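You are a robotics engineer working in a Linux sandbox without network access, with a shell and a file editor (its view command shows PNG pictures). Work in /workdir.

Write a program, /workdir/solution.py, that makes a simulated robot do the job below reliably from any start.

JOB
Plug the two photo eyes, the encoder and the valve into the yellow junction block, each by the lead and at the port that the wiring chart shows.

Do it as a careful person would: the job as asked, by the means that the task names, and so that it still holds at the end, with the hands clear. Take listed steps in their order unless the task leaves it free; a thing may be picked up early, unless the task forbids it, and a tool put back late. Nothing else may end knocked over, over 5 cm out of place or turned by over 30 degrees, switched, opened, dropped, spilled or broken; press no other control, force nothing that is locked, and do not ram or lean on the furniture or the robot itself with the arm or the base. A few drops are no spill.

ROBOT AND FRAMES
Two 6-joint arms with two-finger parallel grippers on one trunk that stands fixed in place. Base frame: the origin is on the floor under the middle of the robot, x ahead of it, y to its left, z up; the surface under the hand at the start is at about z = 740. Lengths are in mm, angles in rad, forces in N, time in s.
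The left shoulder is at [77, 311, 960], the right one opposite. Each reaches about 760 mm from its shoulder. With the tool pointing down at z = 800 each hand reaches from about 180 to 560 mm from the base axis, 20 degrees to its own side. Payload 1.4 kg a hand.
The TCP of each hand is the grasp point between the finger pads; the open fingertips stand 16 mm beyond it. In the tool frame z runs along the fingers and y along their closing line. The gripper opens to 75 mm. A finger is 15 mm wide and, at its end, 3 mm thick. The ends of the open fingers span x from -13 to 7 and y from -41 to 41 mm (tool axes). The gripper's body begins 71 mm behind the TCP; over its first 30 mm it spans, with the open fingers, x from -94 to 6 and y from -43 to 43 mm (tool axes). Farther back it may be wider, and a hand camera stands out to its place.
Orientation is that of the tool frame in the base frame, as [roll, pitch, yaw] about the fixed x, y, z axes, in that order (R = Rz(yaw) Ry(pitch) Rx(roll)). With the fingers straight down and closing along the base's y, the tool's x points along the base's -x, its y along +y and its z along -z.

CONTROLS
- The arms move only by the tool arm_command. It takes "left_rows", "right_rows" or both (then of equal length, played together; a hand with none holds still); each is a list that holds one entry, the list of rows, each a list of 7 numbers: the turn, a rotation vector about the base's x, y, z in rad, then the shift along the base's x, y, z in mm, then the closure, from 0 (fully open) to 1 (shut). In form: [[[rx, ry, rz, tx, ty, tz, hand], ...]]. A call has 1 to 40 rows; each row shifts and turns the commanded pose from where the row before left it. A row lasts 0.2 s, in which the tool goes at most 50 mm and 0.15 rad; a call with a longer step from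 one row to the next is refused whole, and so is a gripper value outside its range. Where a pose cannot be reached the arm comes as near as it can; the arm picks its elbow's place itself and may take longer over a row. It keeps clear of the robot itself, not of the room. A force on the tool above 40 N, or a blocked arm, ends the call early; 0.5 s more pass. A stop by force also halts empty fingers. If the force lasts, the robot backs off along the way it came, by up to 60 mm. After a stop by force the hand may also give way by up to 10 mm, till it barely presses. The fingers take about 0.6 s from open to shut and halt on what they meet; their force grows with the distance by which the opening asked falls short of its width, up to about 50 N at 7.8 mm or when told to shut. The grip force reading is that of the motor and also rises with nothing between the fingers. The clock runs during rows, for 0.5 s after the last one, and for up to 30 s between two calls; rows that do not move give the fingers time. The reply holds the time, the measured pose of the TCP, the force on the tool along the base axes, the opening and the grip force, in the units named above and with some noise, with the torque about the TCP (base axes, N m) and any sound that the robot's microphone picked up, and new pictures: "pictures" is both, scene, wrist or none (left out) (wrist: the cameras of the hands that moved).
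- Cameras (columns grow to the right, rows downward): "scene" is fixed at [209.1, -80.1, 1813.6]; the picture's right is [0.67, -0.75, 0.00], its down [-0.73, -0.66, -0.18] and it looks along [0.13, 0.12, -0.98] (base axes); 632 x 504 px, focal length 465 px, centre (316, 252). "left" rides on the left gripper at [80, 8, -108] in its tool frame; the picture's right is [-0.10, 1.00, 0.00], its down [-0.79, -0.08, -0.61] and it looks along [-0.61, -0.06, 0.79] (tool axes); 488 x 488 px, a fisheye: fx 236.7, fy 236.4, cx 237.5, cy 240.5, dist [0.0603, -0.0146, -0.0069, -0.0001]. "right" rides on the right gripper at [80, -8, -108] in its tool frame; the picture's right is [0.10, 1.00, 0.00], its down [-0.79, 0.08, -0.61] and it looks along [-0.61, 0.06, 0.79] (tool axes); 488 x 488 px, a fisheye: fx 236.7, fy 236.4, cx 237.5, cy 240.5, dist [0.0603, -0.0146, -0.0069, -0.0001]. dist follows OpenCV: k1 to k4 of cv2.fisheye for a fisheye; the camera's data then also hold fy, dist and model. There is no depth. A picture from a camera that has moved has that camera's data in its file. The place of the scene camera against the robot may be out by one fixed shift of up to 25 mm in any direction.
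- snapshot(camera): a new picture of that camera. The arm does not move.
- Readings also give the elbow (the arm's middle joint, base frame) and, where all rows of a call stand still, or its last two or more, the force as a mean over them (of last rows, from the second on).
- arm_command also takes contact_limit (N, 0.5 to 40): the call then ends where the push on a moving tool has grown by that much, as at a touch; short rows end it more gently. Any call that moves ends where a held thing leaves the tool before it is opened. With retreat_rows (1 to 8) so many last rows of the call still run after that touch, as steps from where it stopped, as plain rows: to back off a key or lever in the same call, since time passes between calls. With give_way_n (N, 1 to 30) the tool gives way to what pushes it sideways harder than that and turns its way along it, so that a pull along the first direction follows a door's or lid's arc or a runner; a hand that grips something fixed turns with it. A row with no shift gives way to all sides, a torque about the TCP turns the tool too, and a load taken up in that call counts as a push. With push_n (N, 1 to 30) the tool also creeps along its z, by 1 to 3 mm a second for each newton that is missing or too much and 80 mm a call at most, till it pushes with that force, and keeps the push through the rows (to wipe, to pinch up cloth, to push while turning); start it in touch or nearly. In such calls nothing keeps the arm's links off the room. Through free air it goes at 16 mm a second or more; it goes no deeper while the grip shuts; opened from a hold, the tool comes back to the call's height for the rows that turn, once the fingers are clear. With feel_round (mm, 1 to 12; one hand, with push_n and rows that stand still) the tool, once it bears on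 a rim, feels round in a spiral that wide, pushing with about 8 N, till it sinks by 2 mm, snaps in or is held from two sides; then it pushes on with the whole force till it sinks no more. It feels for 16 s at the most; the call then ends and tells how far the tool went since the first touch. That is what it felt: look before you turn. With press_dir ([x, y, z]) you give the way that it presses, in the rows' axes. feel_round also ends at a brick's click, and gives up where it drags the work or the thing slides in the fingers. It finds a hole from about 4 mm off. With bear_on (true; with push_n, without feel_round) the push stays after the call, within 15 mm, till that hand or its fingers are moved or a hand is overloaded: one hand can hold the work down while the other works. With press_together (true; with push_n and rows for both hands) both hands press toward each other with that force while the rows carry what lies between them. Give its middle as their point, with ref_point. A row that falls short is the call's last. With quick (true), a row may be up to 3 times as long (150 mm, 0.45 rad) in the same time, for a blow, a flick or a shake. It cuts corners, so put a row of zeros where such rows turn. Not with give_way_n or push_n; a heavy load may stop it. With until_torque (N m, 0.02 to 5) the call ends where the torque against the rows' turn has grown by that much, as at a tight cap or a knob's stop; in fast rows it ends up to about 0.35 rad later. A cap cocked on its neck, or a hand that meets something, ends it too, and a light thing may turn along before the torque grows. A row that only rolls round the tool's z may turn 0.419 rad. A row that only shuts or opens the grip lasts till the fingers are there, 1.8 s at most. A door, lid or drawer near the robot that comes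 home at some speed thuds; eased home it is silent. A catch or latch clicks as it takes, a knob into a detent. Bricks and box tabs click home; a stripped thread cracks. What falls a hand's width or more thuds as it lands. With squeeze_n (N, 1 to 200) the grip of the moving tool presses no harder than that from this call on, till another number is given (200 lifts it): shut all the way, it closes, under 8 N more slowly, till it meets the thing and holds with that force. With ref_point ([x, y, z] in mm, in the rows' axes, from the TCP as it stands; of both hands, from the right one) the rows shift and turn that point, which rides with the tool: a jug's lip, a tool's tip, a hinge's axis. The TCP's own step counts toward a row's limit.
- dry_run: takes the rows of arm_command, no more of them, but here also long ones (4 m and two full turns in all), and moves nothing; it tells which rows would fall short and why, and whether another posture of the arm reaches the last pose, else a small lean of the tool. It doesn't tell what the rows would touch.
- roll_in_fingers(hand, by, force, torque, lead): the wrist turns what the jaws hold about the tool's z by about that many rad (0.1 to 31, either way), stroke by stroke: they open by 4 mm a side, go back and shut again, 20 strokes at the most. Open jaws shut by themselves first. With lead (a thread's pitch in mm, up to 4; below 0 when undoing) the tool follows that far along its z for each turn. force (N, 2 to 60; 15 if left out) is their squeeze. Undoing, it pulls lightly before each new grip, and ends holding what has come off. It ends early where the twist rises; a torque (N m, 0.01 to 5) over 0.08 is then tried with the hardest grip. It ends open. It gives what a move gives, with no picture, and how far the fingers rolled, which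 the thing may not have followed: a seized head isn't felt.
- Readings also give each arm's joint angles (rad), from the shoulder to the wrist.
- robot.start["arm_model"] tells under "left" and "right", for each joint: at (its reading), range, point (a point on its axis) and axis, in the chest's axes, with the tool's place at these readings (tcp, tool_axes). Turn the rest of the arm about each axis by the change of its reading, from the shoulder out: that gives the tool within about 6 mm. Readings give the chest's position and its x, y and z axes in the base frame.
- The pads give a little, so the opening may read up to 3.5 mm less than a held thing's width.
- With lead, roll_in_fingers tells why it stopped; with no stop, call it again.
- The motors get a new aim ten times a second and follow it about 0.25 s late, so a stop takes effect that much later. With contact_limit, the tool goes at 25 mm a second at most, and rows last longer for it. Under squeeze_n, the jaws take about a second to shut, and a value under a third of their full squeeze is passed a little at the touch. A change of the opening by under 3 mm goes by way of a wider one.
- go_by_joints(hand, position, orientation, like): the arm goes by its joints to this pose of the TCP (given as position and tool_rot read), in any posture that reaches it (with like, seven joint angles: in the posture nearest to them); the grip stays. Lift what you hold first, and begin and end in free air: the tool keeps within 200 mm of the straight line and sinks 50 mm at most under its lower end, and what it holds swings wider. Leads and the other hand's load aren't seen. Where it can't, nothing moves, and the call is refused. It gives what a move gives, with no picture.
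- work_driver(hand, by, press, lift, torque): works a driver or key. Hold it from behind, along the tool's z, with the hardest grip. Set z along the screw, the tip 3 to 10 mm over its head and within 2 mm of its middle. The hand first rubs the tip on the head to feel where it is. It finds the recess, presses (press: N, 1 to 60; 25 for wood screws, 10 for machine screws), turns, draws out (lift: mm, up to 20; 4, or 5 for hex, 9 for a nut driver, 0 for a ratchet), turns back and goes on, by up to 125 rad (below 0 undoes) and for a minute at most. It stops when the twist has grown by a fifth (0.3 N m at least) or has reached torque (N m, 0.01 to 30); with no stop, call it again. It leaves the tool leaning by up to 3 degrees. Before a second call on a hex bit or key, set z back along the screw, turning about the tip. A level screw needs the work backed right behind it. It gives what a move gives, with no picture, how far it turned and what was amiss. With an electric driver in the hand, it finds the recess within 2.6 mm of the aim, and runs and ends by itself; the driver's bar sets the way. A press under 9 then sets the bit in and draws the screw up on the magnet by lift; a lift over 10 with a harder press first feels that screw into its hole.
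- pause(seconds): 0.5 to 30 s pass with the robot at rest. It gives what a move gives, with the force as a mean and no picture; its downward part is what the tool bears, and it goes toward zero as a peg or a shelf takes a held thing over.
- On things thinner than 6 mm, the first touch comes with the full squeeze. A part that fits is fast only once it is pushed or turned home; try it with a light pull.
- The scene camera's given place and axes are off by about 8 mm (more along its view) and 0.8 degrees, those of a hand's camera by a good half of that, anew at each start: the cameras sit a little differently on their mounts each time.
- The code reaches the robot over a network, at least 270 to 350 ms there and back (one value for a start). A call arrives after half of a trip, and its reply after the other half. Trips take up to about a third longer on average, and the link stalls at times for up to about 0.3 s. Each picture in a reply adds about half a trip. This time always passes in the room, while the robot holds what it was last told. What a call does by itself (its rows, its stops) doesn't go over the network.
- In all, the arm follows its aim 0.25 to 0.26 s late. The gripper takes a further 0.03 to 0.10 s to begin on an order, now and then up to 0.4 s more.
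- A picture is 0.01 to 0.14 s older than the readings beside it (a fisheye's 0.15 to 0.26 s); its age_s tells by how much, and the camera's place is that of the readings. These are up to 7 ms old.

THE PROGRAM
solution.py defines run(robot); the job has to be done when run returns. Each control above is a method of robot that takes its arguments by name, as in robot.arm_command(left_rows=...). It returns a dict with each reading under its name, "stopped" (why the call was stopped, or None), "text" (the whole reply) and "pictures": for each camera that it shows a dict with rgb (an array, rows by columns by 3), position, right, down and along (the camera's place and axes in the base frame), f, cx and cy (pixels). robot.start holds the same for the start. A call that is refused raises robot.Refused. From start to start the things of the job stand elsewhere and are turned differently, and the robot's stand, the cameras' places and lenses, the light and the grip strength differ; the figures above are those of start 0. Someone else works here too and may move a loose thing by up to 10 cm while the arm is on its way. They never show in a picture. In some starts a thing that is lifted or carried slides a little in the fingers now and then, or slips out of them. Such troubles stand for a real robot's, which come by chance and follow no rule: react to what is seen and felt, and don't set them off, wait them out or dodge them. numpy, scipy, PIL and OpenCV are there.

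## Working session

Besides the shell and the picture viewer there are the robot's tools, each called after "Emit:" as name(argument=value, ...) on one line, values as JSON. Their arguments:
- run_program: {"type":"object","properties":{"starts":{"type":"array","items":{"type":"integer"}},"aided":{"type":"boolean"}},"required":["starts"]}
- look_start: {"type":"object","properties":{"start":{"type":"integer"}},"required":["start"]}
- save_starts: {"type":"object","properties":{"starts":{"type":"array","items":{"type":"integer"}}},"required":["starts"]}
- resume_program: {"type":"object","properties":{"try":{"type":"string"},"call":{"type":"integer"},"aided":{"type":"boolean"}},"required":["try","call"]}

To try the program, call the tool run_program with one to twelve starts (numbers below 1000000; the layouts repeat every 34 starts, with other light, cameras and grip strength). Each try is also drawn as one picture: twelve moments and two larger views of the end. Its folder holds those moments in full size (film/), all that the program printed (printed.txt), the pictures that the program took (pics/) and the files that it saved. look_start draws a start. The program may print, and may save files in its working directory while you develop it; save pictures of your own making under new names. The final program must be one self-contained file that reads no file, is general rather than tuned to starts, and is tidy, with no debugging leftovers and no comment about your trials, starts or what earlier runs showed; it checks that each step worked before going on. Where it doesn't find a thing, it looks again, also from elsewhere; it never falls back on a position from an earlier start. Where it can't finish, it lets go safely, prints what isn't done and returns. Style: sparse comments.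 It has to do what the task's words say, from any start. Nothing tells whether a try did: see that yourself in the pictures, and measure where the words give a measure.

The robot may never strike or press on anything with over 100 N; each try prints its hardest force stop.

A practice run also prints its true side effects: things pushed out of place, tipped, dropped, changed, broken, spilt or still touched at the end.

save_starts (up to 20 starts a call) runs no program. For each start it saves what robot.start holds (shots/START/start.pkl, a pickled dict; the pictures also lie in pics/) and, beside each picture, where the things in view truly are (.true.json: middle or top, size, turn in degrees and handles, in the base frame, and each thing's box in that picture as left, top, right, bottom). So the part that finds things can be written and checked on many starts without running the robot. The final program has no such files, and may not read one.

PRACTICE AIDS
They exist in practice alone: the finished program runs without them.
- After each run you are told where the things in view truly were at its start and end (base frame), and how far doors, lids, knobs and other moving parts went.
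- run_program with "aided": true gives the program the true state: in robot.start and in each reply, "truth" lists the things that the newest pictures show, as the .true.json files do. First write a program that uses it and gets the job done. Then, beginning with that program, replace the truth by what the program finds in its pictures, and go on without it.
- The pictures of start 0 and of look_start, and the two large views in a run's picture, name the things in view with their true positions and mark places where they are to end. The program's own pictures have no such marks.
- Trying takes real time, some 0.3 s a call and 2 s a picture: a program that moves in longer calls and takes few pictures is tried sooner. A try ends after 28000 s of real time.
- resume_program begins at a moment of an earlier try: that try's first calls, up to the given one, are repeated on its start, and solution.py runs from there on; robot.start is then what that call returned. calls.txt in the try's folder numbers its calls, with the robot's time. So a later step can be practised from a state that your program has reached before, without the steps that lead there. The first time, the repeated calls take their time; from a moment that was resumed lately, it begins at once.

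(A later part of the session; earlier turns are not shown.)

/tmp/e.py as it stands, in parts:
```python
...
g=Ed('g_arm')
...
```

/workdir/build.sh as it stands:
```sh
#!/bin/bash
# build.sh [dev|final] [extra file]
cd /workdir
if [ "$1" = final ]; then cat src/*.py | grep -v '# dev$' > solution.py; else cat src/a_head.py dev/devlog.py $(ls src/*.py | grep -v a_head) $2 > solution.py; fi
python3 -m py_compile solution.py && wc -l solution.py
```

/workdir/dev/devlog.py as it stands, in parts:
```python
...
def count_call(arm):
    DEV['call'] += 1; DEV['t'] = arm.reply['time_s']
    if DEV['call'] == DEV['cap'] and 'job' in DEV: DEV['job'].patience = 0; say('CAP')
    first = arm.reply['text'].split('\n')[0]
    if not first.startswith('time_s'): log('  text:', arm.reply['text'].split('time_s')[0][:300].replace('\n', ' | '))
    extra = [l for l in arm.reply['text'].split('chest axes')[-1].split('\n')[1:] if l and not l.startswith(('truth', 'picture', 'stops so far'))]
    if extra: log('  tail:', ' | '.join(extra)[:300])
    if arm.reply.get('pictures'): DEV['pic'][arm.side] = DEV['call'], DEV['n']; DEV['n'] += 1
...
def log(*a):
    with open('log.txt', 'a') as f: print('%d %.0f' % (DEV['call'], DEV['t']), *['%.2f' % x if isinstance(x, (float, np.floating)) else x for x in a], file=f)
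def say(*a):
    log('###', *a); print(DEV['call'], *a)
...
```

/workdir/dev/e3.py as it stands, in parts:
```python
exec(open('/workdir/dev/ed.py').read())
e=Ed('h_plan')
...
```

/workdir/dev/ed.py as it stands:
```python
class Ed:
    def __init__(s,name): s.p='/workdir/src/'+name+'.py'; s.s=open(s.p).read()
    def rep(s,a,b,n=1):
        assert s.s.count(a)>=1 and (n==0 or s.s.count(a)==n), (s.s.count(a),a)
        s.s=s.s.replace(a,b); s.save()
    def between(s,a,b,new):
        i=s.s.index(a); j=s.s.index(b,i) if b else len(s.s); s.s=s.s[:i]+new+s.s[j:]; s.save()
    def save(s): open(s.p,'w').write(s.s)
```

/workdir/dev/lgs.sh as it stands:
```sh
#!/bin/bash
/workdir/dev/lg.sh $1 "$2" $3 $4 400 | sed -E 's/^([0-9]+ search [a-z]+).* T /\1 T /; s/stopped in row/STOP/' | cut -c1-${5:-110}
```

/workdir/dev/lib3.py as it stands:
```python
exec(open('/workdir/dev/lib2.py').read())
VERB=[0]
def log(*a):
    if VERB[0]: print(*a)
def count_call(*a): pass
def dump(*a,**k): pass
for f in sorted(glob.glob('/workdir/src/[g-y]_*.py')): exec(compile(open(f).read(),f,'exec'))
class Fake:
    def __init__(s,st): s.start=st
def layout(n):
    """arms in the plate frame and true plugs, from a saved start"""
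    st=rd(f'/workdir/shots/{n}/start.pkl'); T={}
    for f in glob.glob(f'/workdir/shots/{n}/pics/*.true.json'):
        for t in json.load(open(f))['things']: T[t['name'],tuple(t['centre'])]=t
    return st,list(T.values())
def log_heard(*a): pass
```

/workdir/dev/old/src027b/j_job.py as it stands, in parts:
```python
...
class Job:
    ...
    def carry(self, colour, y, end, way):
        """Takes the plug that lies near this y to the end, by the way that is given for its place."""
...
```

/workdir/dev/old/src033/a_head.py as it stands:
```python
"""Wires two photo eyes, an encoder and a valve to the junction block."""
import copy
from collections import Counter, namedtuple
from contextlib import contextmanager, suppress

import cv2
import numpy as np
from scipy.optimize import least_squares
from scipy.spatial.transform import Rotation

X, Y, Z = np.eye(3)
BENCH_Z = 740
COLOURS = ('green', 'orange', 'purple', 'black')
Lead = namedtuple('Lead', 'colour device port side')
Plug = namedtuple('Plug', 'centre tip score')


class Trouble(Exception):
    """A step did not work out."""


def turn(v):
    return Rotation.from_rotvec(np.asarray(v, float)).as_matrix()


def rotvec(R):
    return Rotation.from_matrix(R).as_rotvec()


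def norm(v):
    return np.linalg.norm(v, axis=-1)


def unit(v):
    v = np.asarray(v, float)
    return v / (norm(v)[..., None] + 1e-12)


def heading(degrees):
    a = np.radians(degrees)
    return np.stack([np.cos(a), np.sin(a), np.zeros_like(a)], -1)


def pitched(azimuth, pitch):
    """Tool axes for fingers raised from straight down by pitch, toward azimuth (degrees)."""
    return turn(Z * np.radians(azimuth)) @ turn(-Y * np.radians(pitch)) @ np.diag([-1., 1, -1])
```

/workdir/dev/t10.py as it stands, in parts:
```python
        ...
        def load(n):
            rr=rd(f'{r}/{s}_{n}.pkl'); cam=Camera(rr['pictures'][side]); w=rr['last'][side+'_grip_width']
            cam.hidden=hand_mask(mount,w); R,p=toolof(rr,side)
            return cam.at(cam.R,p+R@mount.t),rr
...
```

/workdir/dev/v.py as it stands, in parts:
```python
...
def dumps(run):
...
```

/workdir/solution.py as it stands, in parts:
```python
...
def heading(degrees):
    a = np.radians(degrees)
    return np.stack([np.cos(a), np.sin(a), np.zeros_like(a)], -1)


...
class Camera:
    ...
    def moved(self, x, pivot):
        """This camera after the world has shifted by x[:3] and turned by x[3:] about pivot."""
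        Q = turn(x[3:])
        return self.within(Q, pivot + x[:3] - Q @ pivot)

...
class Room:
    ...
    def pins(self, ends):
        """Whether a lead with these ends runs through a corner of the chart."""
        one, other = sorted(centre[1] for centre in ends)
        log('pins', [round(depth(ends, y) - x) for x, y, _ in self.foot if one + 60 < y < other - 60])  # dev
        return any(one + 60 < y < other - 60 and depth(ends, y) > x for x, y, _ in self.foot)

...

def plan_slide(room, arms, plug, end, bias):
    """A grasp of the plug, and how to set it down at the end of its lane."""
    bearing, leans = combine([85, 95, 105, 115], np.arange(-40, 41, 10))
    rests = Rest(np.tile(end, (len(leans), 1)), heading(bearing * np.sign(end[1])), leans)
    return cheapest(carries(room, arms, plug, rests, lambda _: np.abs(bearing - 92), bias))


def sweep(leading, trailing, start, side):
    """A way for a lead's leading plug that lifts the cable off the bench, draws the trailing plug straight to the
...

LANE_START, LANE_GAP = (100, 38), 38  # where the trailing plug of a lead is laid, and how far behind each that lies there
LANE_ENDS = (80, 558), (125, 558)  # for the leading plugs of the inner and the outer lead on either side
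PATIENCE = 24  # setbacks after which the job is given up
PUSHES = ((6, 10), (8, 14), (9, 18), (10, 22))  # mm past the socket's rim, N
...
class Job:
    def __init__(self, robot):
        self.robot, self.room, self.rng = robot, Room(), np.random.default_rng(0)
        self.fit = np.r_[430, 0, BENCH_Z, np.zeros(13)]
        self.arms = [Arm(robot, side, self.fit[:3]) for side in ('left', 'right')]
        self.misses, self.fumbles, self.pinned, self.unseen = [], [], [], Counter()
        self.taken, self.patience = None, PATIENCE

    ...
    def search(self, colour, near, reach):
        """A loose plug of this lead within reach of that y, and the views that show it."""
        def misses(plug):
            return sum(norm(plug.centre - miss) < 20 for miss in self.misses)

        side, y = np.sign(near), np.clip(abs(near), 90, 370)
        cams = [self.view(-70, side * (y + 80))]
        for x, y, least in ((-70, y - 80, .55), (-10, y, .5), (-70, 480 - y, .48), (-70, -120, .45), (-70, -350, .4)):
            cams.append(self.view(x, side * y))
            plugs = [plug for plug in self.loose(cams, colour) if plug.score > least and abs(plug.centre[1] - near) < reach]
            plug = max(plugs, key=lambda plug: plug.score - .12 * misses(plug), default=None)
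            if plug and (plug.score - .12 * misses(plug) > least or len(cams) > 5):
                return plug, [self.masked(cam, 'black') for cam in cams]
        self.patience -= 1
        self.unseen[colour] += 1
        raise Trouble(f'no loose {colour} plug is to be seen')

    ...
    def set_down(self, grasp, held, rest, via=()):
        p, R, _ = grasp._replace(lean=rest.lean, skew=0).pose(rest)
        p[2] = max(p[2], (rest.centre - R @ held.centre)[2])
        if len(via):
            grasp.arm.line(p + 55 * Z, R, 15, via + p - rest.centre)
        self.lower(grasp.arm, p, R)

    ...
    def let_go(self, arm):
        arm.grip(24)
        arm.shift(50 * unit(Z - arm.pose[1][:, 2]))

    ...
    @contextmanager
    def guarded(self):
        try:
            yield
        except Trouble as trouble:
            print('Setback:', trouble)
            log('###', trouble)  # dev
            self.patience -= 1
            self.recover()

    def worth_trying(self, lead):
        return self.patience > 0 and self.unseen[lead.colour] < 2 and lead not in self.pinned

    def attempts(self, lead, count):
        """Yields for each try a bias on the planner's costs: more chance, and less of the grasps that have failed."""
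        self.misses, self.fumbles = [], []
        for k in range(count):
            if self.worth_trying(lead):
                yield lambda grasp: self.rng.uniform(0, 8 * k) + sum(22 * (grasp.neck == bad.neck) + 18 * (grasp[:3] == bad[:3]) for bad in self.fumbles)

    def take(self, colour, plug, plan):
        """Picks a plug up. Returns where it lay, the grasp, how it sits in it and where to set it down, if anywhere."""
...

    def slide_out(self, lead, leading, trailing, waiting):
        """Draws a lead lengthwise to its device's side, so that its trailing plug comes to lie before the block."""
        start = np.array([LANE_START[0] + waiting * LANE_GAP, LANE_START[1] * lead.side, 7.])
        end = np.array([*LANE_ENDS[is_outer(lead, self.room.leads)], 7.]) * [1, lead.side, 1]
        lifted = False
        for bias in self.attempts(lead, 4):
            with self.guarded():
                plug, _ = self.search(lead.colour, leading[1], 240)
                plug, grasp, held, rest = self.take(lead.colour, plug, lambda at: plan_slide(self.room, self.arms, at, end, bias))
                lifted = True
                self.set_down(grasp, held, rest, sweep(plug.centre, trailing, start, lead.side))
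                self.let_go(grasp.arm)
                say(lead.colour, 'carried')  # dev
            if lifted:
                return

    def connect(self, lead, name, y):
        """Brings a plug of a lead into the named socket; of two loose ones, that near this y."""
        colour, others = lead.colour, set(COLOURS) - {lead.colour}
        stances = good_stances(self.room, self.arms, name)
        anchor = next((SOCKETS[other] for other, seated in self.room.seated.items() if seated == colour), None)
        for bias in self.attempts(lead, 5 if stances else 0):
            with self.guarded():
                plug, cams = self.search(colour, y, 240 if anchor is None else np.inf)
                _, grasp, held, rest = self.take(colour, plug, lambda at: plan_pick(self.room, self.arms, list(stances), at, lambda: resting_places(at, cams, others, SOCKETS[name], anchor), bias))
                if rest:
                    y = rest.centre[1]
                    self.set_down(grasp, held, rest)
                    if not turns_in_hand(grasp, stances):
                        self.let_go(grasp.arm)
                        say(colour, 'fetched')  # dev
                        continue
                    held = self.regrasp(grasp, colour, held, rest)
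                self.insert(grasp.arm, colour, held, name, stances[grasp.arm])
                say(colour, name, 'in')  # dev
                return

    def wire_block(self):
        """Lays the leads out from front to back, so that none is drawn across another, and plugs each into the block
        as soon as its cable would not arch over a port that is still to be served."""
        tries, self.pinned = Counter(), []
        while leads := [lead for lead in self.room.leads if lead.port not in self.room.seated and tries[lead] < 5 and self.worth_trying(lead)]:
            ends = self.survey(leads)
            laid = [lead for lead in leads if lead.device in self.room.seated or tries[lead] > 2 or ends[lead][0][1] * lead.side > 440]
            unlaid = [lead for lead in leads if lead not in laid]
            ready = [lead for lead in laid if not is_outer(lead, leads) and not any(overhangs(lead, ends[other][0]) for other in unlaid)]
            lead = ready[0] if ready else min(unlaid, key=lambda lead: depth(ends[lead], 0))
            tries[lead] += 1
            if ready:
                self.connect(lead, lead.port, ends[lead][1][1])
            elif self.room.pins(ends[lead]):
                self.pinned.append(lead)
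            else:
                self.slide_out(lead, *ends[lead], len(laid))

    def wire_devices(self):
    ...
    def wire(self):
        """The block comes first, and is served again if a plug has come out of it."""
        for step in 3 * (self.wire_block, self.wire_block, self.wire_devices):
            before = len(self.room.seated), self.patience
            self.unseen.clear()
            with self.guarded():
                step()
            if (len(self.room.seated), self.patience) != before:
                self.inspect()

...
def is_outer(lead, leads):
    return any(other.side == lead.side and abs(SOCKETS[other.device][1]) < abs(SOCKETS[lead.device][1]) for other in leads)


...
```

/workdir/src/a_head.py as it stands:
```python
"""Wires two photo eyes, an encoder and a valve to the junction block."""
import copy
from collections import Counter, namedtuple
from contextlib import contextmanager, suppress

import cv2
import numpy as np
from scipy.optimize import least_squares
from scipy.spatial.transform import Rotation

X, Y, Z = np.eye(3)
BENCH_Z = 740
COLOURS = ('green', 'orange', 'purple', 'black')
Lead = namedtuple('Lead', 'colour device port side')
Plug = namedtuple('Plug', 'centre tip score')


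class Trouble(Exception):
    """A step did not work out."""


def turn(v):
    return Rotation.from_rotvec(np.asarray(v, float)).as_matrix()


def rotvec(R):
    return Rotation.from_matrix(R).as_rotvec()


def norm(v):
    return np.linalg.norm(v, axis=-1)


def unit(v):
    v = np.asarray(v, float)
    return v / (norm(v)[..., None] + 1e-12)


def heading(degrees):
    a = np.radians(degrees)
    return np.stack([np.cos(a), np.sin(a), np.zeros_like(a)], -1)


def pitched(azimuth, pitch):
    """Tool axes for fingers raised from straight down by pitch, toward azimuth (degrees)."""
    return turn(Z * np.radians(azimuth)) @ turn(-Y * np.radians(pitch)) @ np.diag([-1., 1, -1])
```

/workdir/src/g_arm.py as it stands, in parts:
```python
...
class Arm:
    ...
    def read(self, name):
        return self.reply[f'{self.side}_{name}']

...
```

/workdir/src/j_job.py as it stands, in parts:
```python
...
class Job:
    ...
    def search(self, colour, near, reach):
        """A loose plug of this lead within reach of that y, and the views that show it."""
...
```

```bash
cd /workdir; python3 - <<'E'
import pickle
D=[]
with open('runs/033_start3/dumps.pkl','rb') as f:
    while True:
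        try: D.append(pickle.load(f))
        except EOFError: break
print([(d['call'],d['tag']) for d in D if d['call']<200 and d['tag'] in('view','hover','near')])
E
grep -E '^(6[0-9]|7[0-9]|8[0-9]) .*search black' runs/033_start3/log.txt | cut -c1-330 | head
```

```text
[(17, 'view'), (19, 'view'), (22, 'view'), (24, 'view'), (26, 'view'), (28, 'view'), (30, 'hover'), (32, 'near'), (34, 'near'), (36, 'near'), (56, 'view'), (58, 'view'), (61, 'view'), (63, 'view'), (65, 'view'), (67, 'view'), (69, 'view'), (71, 'view'), (73, 'view'), (75, 'view'), (77, 'view'), (79, 'view'), (81, 'view'), (83, 'view'), (87, 'hover'), (89, 'near'), (91, 'near'), (97, 'view'), (99, 'view'), (102, 'view'), (104, 'view'), (106, 'view'), (108, 'view'), (110, 'view'), (112, 'view'), (114, 'view'), (116, 'view'), (118, 'view'), (120, 'view'), (123, 'view'), (125, 'view'), (128, 'view'), (130, 'view'), (132, 'view'), (134, 'view'), (136, 'hover'), (138, 'near'), (140, 'near'), (142, 'near'), (171, 'view'), (173, 'view'), (176, 'view'), (178, 'view'), (181, 'view'), (183, 'view'), (185, 'view'), (187, 'view'), (190, 'view'), (192, 'view'), (195, 'view'), (197, 'view'), (199, 'view')]
63 171 search black (array([141.71, 309.26,   7.18]), array([-0.22,  0.97, -0.  ]), 0.83) (array([ -3.97, 130.78,  51.26]), array([ 0.76, -0.65,  0.05]), 0.51) (array([  3.71, 216.71,  15.31]), array([ 1.  , -0.03, -0.  ]), 0.44) (array([  4.24, 276.08,  17.14]), array([ 1.  , -0.09, -0.  ]), 0.38) T [143. 310.   8.] 90 [ 53. -4
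67 189 search black (array([142.13, 310.37,   6.47]), array([-0.26,  0.97,  0.  ]), 0.9) (array([ 50.81, -38.77,  16.49]), array([ 0.57, -0.82,  0.  ]), 0.48) (array([196.38, -35.18,   6.57]), array([-0.61, -0.79,  0.  ]), 0.37) T [143. 310.   8.] 90 [ 53. -43.  16.] 90
71 200 search black (array([142.27, 310.5 ,   6.46]), array([-0.24,  0.97, -0.  ]), 0.92) (array([ 50.63, -38.61,  16.73]), array([ 0.55, -0.83, -0.  ]), 0.47) (array([ -3.34, 279.39,  16.96]), array([ 1.  , -0.01,  0.  ]), 0.38) T [143. 310.   8.] 90 [ 53. -43.  16.] 90
75 212 search black (array([142.25, 310.12,   6.33]), array([-0.24,  0.97, -0.  ]), 0.92) (array([ 50.42, -38.81,  16.62]), array([ 0.58, -0.81,  0.  ]), 0.45) (array([184.68, -41.56,   6.49]), array([1.  , 0.07, 0.  ]), 0.4) (array([ -3.03, 280.03,  16.69]), array([ 1.  , -0.01, -0.  ]), 0.36) T [143. 310.   8.] 90 [ 53. -43.  
79 225 search black (array([142.55, 310.62,   6.21]), array([-0.23,  0.97, -0.  ]), 0.9) (array([ 50.65, -38.45,  16.5 ]), array([ 0.56, -0.83,  0.  ]), 0.47) (array([183.98, -41.04,   7.03]), array([ 1.  ,  0.06, -0.  ]), 0.37) T [143. 310.   8.] 90 [ 53. -43.  16.] 90
81 230 search black (array([143.73, 310.27,   5.8 ]), array([-0.25,  0.97,  0.  ]), 0.84) (array([ 50.65, -38.45,  16.5 ]), array([ 0.56, -0.83,  0.  ]), 0.47) T [143. 310.   8.] 90 [ 53. -43.  16.] 90
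83 236 search black (array([143.03, 309.71,   6.63]), array([-0.23,  0.97, -0.  ]), 0.83) (array([ 50.52, -38.43,  16.41]), array([ 0.55, -0.83,  0.  ]), 0.49) (array([  7.78, 209.69,  -5.38]), array([ 0.99,  0.  , -0.16]), 0.39) T [143. 310.   8.] 90 [ 53. -43.  16.] 90
```

```bash
cd /workdir; python3 dev/v.py 033_start3 4 1 19:- 58:- 61:- 87 89 91:- 173:- 183:-
```

```text
(no output)
```

View /workdir/view/a.png

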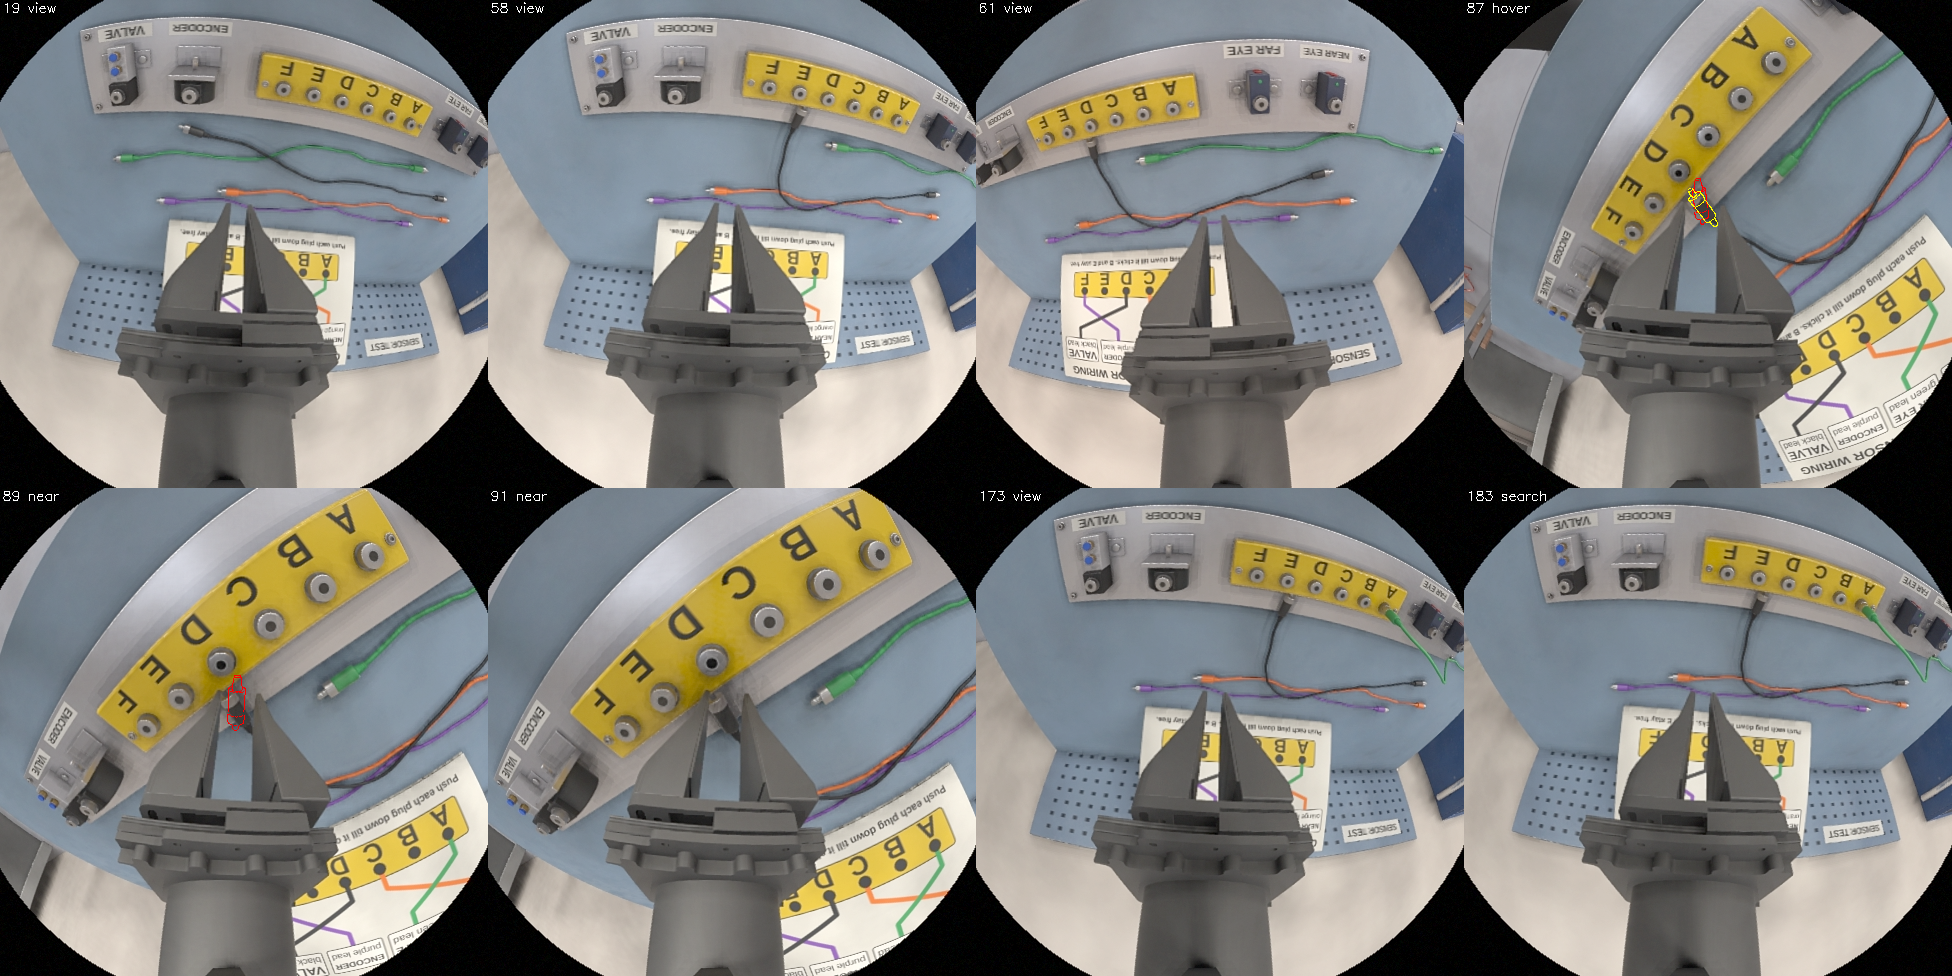

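```bash
cd /workdir; cat src/e_spot.py; dev/lgs.sh 033_start4 'plan|###|search purple|hover|near|down|shut|held|tail|!!' 325 420 200; dev/lgs.sh 033_start17 'plan|###|search purple|hover|near|down|shut|held|tail|!!|push' 275 305 200
```

```text
def tone(cam, colour):
    """How much each pixel looks like the given lead or like steel, from 0 to 1; NaN where it is hidden."""
    if colour not in cam.tones:
        light, blue, green = np.moveaxis(features(cv2.GaussianBlur(cam.image, (0, 0), .6)), -1, 0)
        pixels = np.stack(np.meshgrid(*map(np.arange, light.shape[::-1])), -1)
        shown = cam.shows(pixels) & (cam.hidden == 0)
        bench = shown & (blue >= np.percentile(blue[shown], 70))
        blue, green = blue - np.median(blue[bench]) + .42, green - np.median(green[bench]) + .03
        warm = np.clip(-blue / .4 - .5, 0, 1)
        plain = np.clip(2 - np.abs(green) / .1, 0, 1) * (1 - warm)
        grey = np.clip((.38 - blue) / .2, 0, 1)
        if colour == 'black':
            around = cv2.blur(cv2.morphologyEx(cv2.medianBlur(light, 5), cv2.MORPH_CLOSE, np.ones((33, 33))), (21, 21))
            dark = np.minimum(around, np.median(light[bench]) + .25) - light
            value = plain * np.clip(dark / .5 - .3, 0, 1) * np.clip(grey + np.maximum(dark / .4 - 1.4, 0), 0, 1)
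        else:
            value = {'steel': plain * grey, 'green': np.clip(green / .45, 0, 1) * (1 - warm), 'purple': np.clip(-green / .42, 0, 1) * (1 - warm),
                     'orange': np.clip((.2 - blue) / 1.2, 0, 1) * np.clip(1.5 - np.abs(green + .1) / .2, 0, 1)}[colour]
        cam.tones[colour] = np.where(shown, value, np.nan).astype(np.float32)
    return cam.tones[colour]


def patch(along, across, radius=0):
    """Spots on a round body: mm along it, across it and from its axis toward the camera."""
    return [(s, t, np.sqrt(max(radius ** 2 - t ** 2, 0))) for s in along for t in across]


# Patches of a plug and beside it, and which must show more of its colour than which.
PATCHES = [patch((-11, -6, -1, 5.5), (-4.8, -2), 6.3), patch((-11, -6, -1, 5.5), (4.8, 2), 6.3),
           patch((-11, -5, 1, 6), (-8.3,)), patch((-11, -5, 1, 6), (8.3,)),
           patch((2, 5.5), (-3.5, 0, 3.5), 6.3), patch((8.7, 12), (-3.5, 0, 3.5), 6.8), patch((18, 23, 29), (0,), 2.4),
           patch((-15, -20, -25), (0,), 3), patch((-16, -21), (-6.5, 6.5))]
CONTRASTS = np.array([(0, 2), (1, 3), (4, 5), (4, 6), (7, 8)])
SPOTS, NUT = np.vstack(PATCHES), np.array(patch((11, 13.5), (-3, 0, 3), 6.8))
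MEMBERS = np.repeat(np.eye(len(PATCHES), dtype=np.float32), [len(p) for p in PATCHES], axis=0)


def stencil(cam, centres, tips):
    """Where plugs are in the picture, and the pixel steps for a mm along them, across them and toward the camera."""
    across = unit(np.cross(tips, centres - cam.t))
    steps = 5 * np.stack([tips, across, np.cross(tips, across)], -2)
    centres = centres[..., None, :]
    return cam.project(centres), (cam.project(centres + steps) - cam.project(centres - steps)) / 10


def likeness(cams, colour, centres, tips):
    """How well plugs at these centres with these tip directions fit the pictures, up to about 1."""
    total, weights = 0, 0
    for cam in cams:
        uv, steps = stencil(cam, centres, tips)
        values, steel = (sample(tone(cam, name), uv + spots @ steps) for name, spots in ((colour, SPOTS), ('steel', NUT)))
        seen = np.isfinite(values) @ MEMBERS
        means = np.nan_to_num(values) @ MEMBERS / (seen + 1e-6)
        known = (seen[:, CONTRASTS] > 0).all(-1)
        contrast = np.where(known, means[:, CONTRASTS[:, 0]] - means[:, CONTRASTS[:, 1]], .3)
        weight = known[:, 2] * known.mean(1) * np.minimum(norm(steps[:, 0]), 1.5)
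        nut = np.minimum(.4 + np.nan_to_num(steel, nan=.5).mean(1), 1)
        worst = np.minimum(contrast[:, :2].mean(1), contrast[:, 2:].min(1))
        total, weights = total + weight * nut * (contrast.mean(1) + worst) / 2, weights + weight
    return total / np.maximum(weights, .3)


def cover(cam, colour, plug, back):
    """What share of a plug another lead hides, about this far behind its centre."""
    uv, steps = stencil(cam, plug.centre, plug.tip)
    uv = uv + patch(np.linspace(-9, 9, 13) - back, np.linspace(-4, 4, 7), 6.3) @ steps
    return max((np.nan_to_num(sample(tone(cam, other), uv)) > .5).mean() for other in COLOURS if other != colour)


def fit_plug(cams, colour, centre, tip, spread, axes=np.eye(3)):
    """The best fitting plug near a guess. The spread holds three shifts and three turns in the given axes."""
    spread = np.array(spread, float) + 1e-6

    def plugs(x):
        return centre + x[:, :3] @ axes.T, unit(tip + np.cross(x[:, 3:] @ axes.T, tip))

    def score(x, _):
        return likeness(cams, colour, *plugs(x)) - .004 * ((x / spread) ** 2).sum(1)

    centres, tips = plugs(climb(score, spread, 700)[None])
    return Plug(centres[0], tips[0], likeness(cams, colour, centres, tips)[0])


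def scan(cam, colour, places):
    """The plugs that one picture shows lying at any of these places, best first."""
    value = tone(cam, colour)
    known = np.isfinite(value).astype(np.float32)
    size = 237 / np.median(norm(places - cam.t))
    near, wide = (cv2.GaussianBlur(np.nan_to_num(value), (0, 0), s * size) / (cv2.GaussianBlur(known, (0, 0), s * size) + 1e-3) for s in (3, 10))
    bulge = sample((near - wide) * known, cam.project(places))
    places = places[np.argsort(-bulge)[:min(900, (bulge > .12).sum())]]
    tips = heading(np.arange(0, 360, 15.))
    centres, tips = (places[:, None] + 3 * tips).reshape(-1, 3), np.tile(tips, (len(places), 1))
    scores = likeness([cam], colour, centres, tips)
    found = []
    while len(found) < 4 and scores.max(initial=0) > .27:
        k = scores.argmax()
        found.append(Plug(centres[k], tips[k], scores[k]))
        scores[norm(centres - centres[k]) < 30] = 0
    return found


def find_plugs(cams, colour, places):
    """The plugs of a lead that the pictures agree on, best first; they may lie higher than the places."""
    found = []
    for cam, guess in sorted(((cam, g) for cam in cams for g in scan(cam, colour, places)), key=lambda g: -g[1].score):
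        if any(plug.score > .4 and norm(cam.project(plug.centre) - cam.project(guess.centre)) < 8 for plug in found):
            continue
        plug = fit_plug(cams, colour, guess.centre, guess.tip, (3, 3, 1, 0, 0, .15))
        if plug.score < .45 and len(cams) > 1:
            sight = unit(cam.t - guess.centre)
            side = unit(np.cross(sight, Y + .1 * Z))
            raised = fit_plug(cams, colour, guess.centre + 15 * sight, guess.tip, (2, 2, 30, .3, .3, .1), np.c_[side, np.cross(sight, side), sight])
            plug = raised if raised.score > plug.score + .1 else plug
        x, y, z = np.abs(plug.centre)
        found.append(plug._replace(score=plug.score - .1 * (x < 50) - .15 * (62 < x < 70.5 and y < 359 and z < 10)))
    found.sort(key=lambda plug: -plug.score)
    return [plug for k, plug in enumerate(found) if plug.score > .36 and all(norm(plug.centre - o.centre) > 30 for o in found[:k])]


330 search purple T [124 -44 9] 90 [77 -556 9] 90
335 search purple T [124 -44 9] 90 [77 -556 9] 90
335 plan 14 right [63 1 -5 0 -10 14] None
338 hover [124.9  -42 7.7] [-0.1 0.9 -0] 0.8 [124.7 -41.8 7.8] [-0.1 0.9 -0] 0.8 [139 -141.7  7] [0 -1  -0] 0.3
340 near [125.3 -44.1 7.8] [-0.1 0.9 -0] 0.9 [22.1 -0.5 -34.2] [-0.7 -0.1 0.2]
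342 near [125 -44 7.8] [-0.1 0.9 -0] 0.9 [9.7 0.6 -12.8] [2.7 0.2 0.9]
344 near [125 -44.2 7.8] [-0.1 0.9 -0] 0.9 [9.2 2.5 -11.5] [-2 0.2 3]
346 down [9.5 -1 -8] 11.3 [0.7 -3.6 12.9]
348 shut [9.7 1.3 -4.9] 8.9 [0.1 3.6 -0.6] 0.2 [-1.3 -2.2 15.7]
350 ### the fingers missed the purple plug
357 search purple T [129 -43 9] 90 [78 -556 9] 90
357 plan 55.7 right [75 1 -15 0 0 15.5] [90 -20 90 0]
360 hover [129.8 -41.8 7.4] [-0 1  0] 0.9 [129.9  -41.8 7.4] [-0 1  -0] 0.9
362 near [130.3 -43.6 7.4] [-0 1 0] 0.9 [18.5 -2.1 -35.2] [-1.5 0.7 0.7]
364 near [130.5 -43.6 7.4] [-0 1 0] 0.9 [7.8 0.4 -12.7] [-0.7 0.3 1.7]
366 near [130.4 -43.9 7.4] [-0.1 0.9 0] 0.9 [3.5 0.6 -8.7] [-2.4 -0.9 0.9]
368 down [2.2 0.6 -1.8] 2.5 [-4.8 -0.8 4.1]
370 shut [1.9 -2.3 -0.2] 0 [0.7 0.6 0] 12.3 [-3.8 -0.9 8.4]
374 held [1.5 0.1 13.1] [0.9 0 0.2] 0.7 12.2
382 down [6.2 4.1 -3.2] 5.7 [-2.3 -2.4 11.8]
384 shut [6.6 3.4 -2.7] 5.4 [-0.5 2.3 -0.5] 11.4 [-2.3 -0.5 14.6]
388 held [-1.8 -0.4 10.9] [0.8 0.1 0.4] 0.5 11.5
391 held [-6 0.1 17.7] [0.8 0 0.5] 0.6 11.5
393 held [-6.2 0 18] [0.8 0 0.5] 0.6 11.5
395 held [-7 0 18.8] [0.8 0 0.5] 0.6 11.5
395 ### the purple plug has slid in the fingers
407 search purple T [96 -12 9] 90 [88 -522 9] 90
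407 plan 48.3 right [75 1 -5 0 0 7.1] [90 -20 90 0]
410 hover [97.2  -12 7.4] [0 1 0] 0.9 [97.1 -12 7.4] [0 1 0] 0.9
412 near [97.1 -12.3 7.4] [0 1 -0] 0.9 [14.8 -1.7 -35.4] [-2.7 0.2 0.4]
414 near [96.7 -11.8 7.4] [-0 1 -0] 0.9 [7.4 -1.3 -13.4] [-0.7 0.8 0.9]
416 near [96.7 -12.4 7.4] [-0 1 -0] 0.9 [4.7 0.8 -7.9] [-2.4 0.3 0.9]
418 down [1.7 2 -2.5] 3 [-1.9 -0.3 3.4]
420 shut [0.7 3.3 -1.1] 1.5 [-0.8 0.6 -0.2] 11.7 [-2 -0.9 5.9]
278 search purple T [114 -39 8] 90 [82 -556 9] 84
283 search purple T [114 -39 8] 90
283 plan 6.7 right [63 1 0 0 10 6.7] None
286 hover [114 -36.4 7] [0.1 0.9 0] 0.8 [113.9 -36.3 7.9] [0.1 0.9 -0] 0.8
288 near [114.2 -36.4 7.9] [0 1 -0] 0.9 [20.3 -0.8 -33.5] [0.8 -0.7 0.2]
290 near [114.3 -37.1 7.9] [0.1 1 -0] 0.9 [9.7 -0.3 -12.2] [-1.9 -0.2 0.9]
292 near [113.1 -37.1 7.9] [0.1 0.9 -0] 0.9 [9.1 0.3 -10.7] [-0.2 0.6 4]
294 down [9 3.7 -7] 10.3 [-2.2 -2.3 11.3]
296 shut [9.1 9.4 -5.7] 9.3 [-2 2.9 -0.8] 0 [2 -1.5 12.6]
298 ### the fingers missed the purple plug
305 search purple T [117 -37 8] 90
305 plan 51.2 right [63 1 0 0 10 7.6] None
```

```bash
cd /workdir; python3 dev/v.py 033_start4 4 1 338:- 344:- 349:- 385:-; cp view/a.png view/b.png; python3 dev/v.py 033_start17 4 1 283:- 286:- 292:- 297:-; python3 -c "
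from PIL import Image
a,b=Image.open('view/b.png'),Image.open('view/a.png'); o=Image.new('RGB',(a.width,a.height+b.height)); o.paste(a,(0,0)); o.paste(b,(0,a.height)); o.save('view/a.png')"
```

```text
(no output)
```

View /workdir/view/a.png

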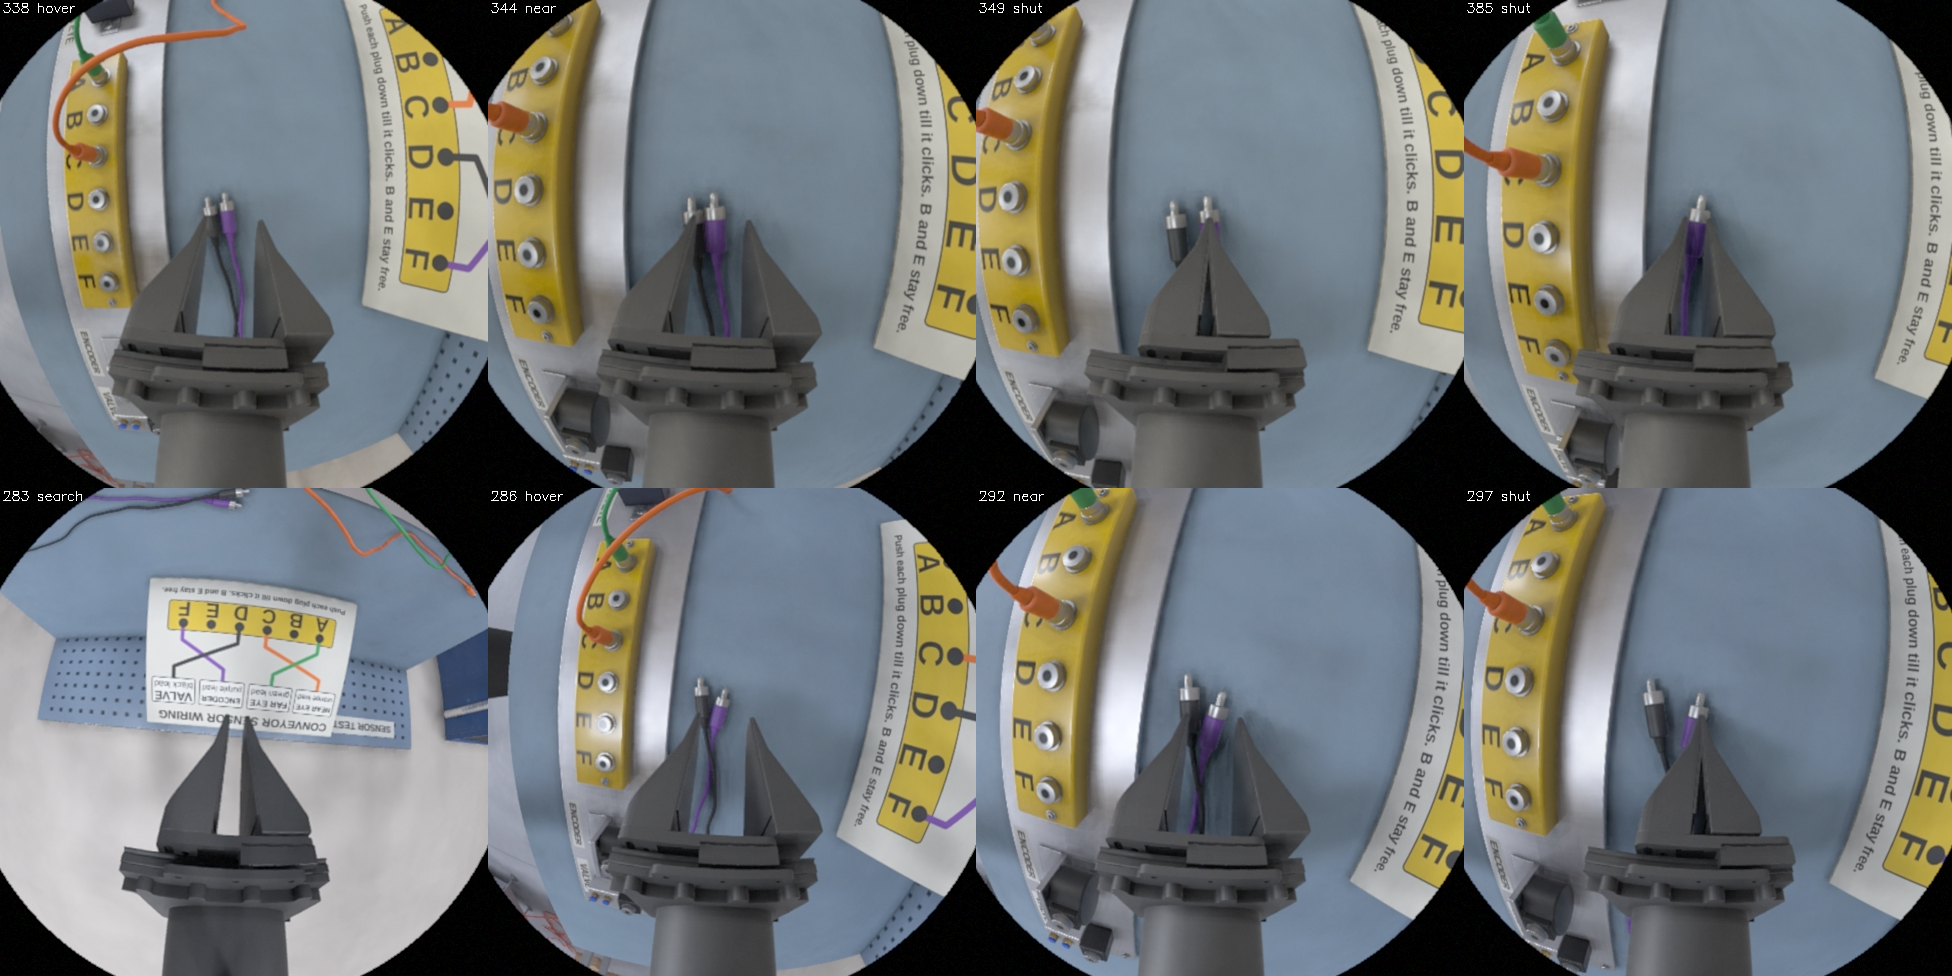

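```bash
cd /workdir; cat > dev/t73.py <<'E'
import re,glob,numpy as np,sys
side=dict(green=1,orange=1,purple=-1,black=-1)
rows=[]
for f in sorted(sum((glob.glob(f'/workdir/runs/{r}_start*/log.txt') for r in sys.argv[1:]),[])):
    L=open(f).read().split('\n'); laid=[]
    for i,l in enumerate(L):
        m=re.search(r'### (\w+) (\w) in',l)
        if m and m[1] in laid: laid.remove(m[1])
        m=re.search(r'### (\w+) carried',l)
        if not m: continue
        T={}
        for k in L[i+1:i+30]:
            s=re.search(r'search (\w+) .* T (.*)',k)
            if s and s[1] not in T: T[s[1]]=[np.array([float(v) for v in g.split()]) for g in re.findall(r'\[(.*?)\]',s[2])]
            if ' plan ' in k: break
        c=m[1]
        if c in T and len(T[c])==2:
            t=min(T[c],key=lambda p:p[1]*side[c])
            d=[(round(np.linalg.norm(p-t)),o) for o in laid if o in T for p in T[o]]
            rows.append((c,len(laid),tuple(laid),t[0],t[1]*side[c],min(d,default=None),f.split('/')[3]))
        laid.append(c)
for key in sorted({r[:3] for r in rows}):
    R=[r for r in rows if r[:3]==key]
    print(key,'x',[int(r[3]) for r in R],'y',[int(r[4]) for r in R],'d',[r[5][0] for r in R if r[5]])
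E
python3 dev/t73.py 027 030 033
```

```text
('black', 0, ()) x [107, 87, 101, 89, 78, 115, 118, 101, 91, 120, 98, 91, 89, 90, 84, 83, 95, 89, 84, 91, 97, 88, 97, 114, 93, 91, 112] y [37, 43, 40, 43, 50, 46, 41, 42, 44, 40, 45, 46, 42, 39, 42, 38, 39, 39, 42, 40, 37, 41, 38, 50, 45, 44, 47] d []
('black', 1, ('green',)) x [114, 169, 112] y [43, 37, 44] d [83, 108, 83]
('black', 1, ('purple',)) x [94, 172, 103] y [37, 43, 41] d [270, 186, 243]
('green', 0, ()) x [106, 78, 102, 86, 95, 92, 84, 91, 87, 87, 98, 105, 90, 90, 87, 97, 95, 85, 89, 88, 90, 93, 89, 90, 87, 91, 98, 81, 83, 82, 95] y [50, 40, 42, 45, 42, 44, 41, 34, 39, 38, 41, 44, 48, 39, 42, 40, 41, 43, 39, 40, 38, 40, 38, 36, 40, 40, 45, 37, 38, 42, 40] d []
('green', 1, ('black',)) x [122] y [39] d [75]
('green', 1, ('purple',)) x [90, 91, 90] y [40, 40, 42] d [244, 293, 185]
('orange', 0, ()) x [82, 80, 101, 106, 97, 87, 120, 82] y [51, 41, 35, 41, 40, 41, 38, 44] d []
('orange', 1, ('black',)) x [131, 169, 142, 106, 142, 127, 130, 144, 129, 128, 123, 122, 129, 112, 128, 130, 128, 127, 126, 126] y [42, 38, 42, 42, 39, 40, 38, 45, 39, 38, 38, 43, 43, 41, 39, 37, 42, 38, 37, 43] d [84, 115, 92, 96, 77, 86, 91, 88, 90, 92, 87, 90, 89, 88, 87, 81, 92, 90, 88, 90]
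('orange', 1, ('purple',)) x [95] y [43] d [180]
('orange', 2, ('green', 'black')) x [225, 131, 145] y [98, 36, 38] d [144, 41, 51]
('orange', 2, ('purple', 'black')) x [131, 95] y [41, 44] d [86, 51]
('purple', 0, ()) x [228, 238, 223, 82, 120, 85] y [-241, -293, -171, 35, 50, 45] d []
('purple', 1, ('black',)) x [125, 126, 122, 151, 109, 145, 121, 135, 125, 130, 129, 115, 116, 117, 125, 128, 132, 114, 122, 125, 118, 118, 121, 118, 124, 121] y [37, 39, 34, 47, 43, 53, 38, 48, 38, 45, 45, 45, 39, 40, 43, 39, 43, 39, 39, 44, 38, 41, 40, 44, 44, 38] d [18, 40, 22, 83, 34, 31, 20, 44, 40, 32, 39, 27, 26, 33, 50, 34, 43, 20, 32, 29, 33, 30, 29, 27, 15, 42]
('purple', 2, ('purple', 'black')) x [74, 78, 73] y [54, 57, 61] d [0, 0, 0]
```

```bash
cd /workdir; python3 --version; cat > /tmp/e.py <<'E'
exec(open('dev/ed.py').read())
h=Ed('h_plan')
h.rep('''def plan_slide(room, arms, plug, end, bias):
    """A grasp of the plug, and how to set it down at the end of its lane."""''','''def plan_slide(room, arms, plug, end, side, bias):
    """A grasp of the plug, and how to set it down at that end, pointing to that side."""''')
h.rep("heading(bearing * np.sign(end[1]))","heading(bearing * side)")
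j=Ed('j_job')
j.rep("LANE_START, LANE_GAP = (100, 38), 38  # where the trailing plug of a lead is laid, and how far behind each that lies there\n","LANE_START = 100, 38  # where the trailing plug of a lead is laid\n")
j.rep("PATIENCE = 24  # setbacks after which the job is given up","PATIENCE = 16  # setbacks after which a lead is given up")
j.rep("""self.misses, self.fumbles, self.pinned, self.unseen = [], [], [], Counter()
        self.taken, self.patience = None, PATIENCE""","self.misses, self.fumbles, self.pinned, self.setbacks, self.taken = [], [], [], Counter(), None")
j.rep("        self.patience -= 1\n        self.unseen[colour] += 1\n","")
j.rep("    def guarded(self):","    def guarded(self, lead=None):")
j.rep("            self.patience -= 1\n","            self.setbacks[lead] += 1\n")
j.rep("self.patience > 0 and self.unseen[lead.colour] < 2 and lead not in self.pinned","self.setbacks[lead] < PATIENCE and lead not in self.pinned")
j.between("    def slide_out(self","    def connect(self",'''    def carry(self, lead, near, end, side, way=lambda centre: ()):
        """Lays the lead's plug that is near that y down at the end, pointing to that side. True once it has been moved."""
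        lifted = False
        for bias in self.attempts(lead, 3):
            with self.guarded(lead):
                plug, _ = self.search(lead.colour, near, 240)
                plug, grasp, held, rest = self.take(lead.colour, plug, lambda at: plan_slide(self.room, self.arms, at, np.r_[end, 7], side, bias))
                lifted = True
                self.set_down(grasp, held, rest, way(plug.centre))
                self.let_go(grasp.arm)
                say(lead.colour, 'carried')  # dev
            if lifted:
                break
        return lifted

    def slide_out(self, lead, leading, trailing, waiting):
        """Draws a lead lengthwise to its device's side, so that its trailing plug comes to lie before the block, behind
        the plugs that wait there. If the leading plug cannot be had, it is drawn elsewhere by the trailing one."""
        side = lead.side
        behind = [x + (58 if y * side > 0 else 42) for x, y, _ in waiting if abs(y) < 130]
        start = np.array([np.clip(max(behind, default=0), LANE_START[0], 165), LANE_START[1] * side, 7.])
        end = np.multiply(LANE_ENDS[is_outer(lead, self.room.leads)], [1, side])
        if not self.carry(lead, leading[1], end, side, lambda centre: sweep(centre, trailing, start, side)):
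            self.carry(lead, trailing[1], np.clip(trailing[:2] + [30, -130 * side], [110, -520], [190, 520]), -side)

''')
j.rep('''        for bias in self.attempts(lead, 5 if stances else 0):
            with self.guarded():''','''        for bias in self.attempts(lead, 5 if stances else 0):
            with self.guarded(lead):''')
j.rep('''            if ready:
                self.connect(lead, lead.port, ends[lead][1][1])
            elif self.room.pins(ends[lead]):
                self.pinned.append(lead)
            else:
                self.slide_out(lead, *ends[lead], len(laid))
''','''            if ready:
                self.connect(lead, lead.port, ends[lead][1][1])
            elif self.room.pins(ends[lead]):
                self.pinned.append(lead)
            if lead.colour not in self.room.seated.values():
                self.slide_out(lead, *ends[lead], [ends[other][1] for other in laid if other != lead])
''')
j.rep("""            before = len(self.room.seated), self.patience
            self.unseen.clear()
""","""            before = len(self.room.seated), self.setbacks.total()
""")
j.rep("(len(self.room.seated), self.patience) != before","(len(self.room.seated), self.setbacks.total()) != before")
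E
python3 /tmp/e.py; sed -i "s/DEV\['job'\].patience = 0;/DEV['job'].setbacks.update(DEV['job'].room.leads * 99);/" dev/devlog.py; ./build.sh dev; grep -n "patience\|unseen\|LANE_GAP" solution.py
```

```text
Python 3.13.15
1671 solution.py
```

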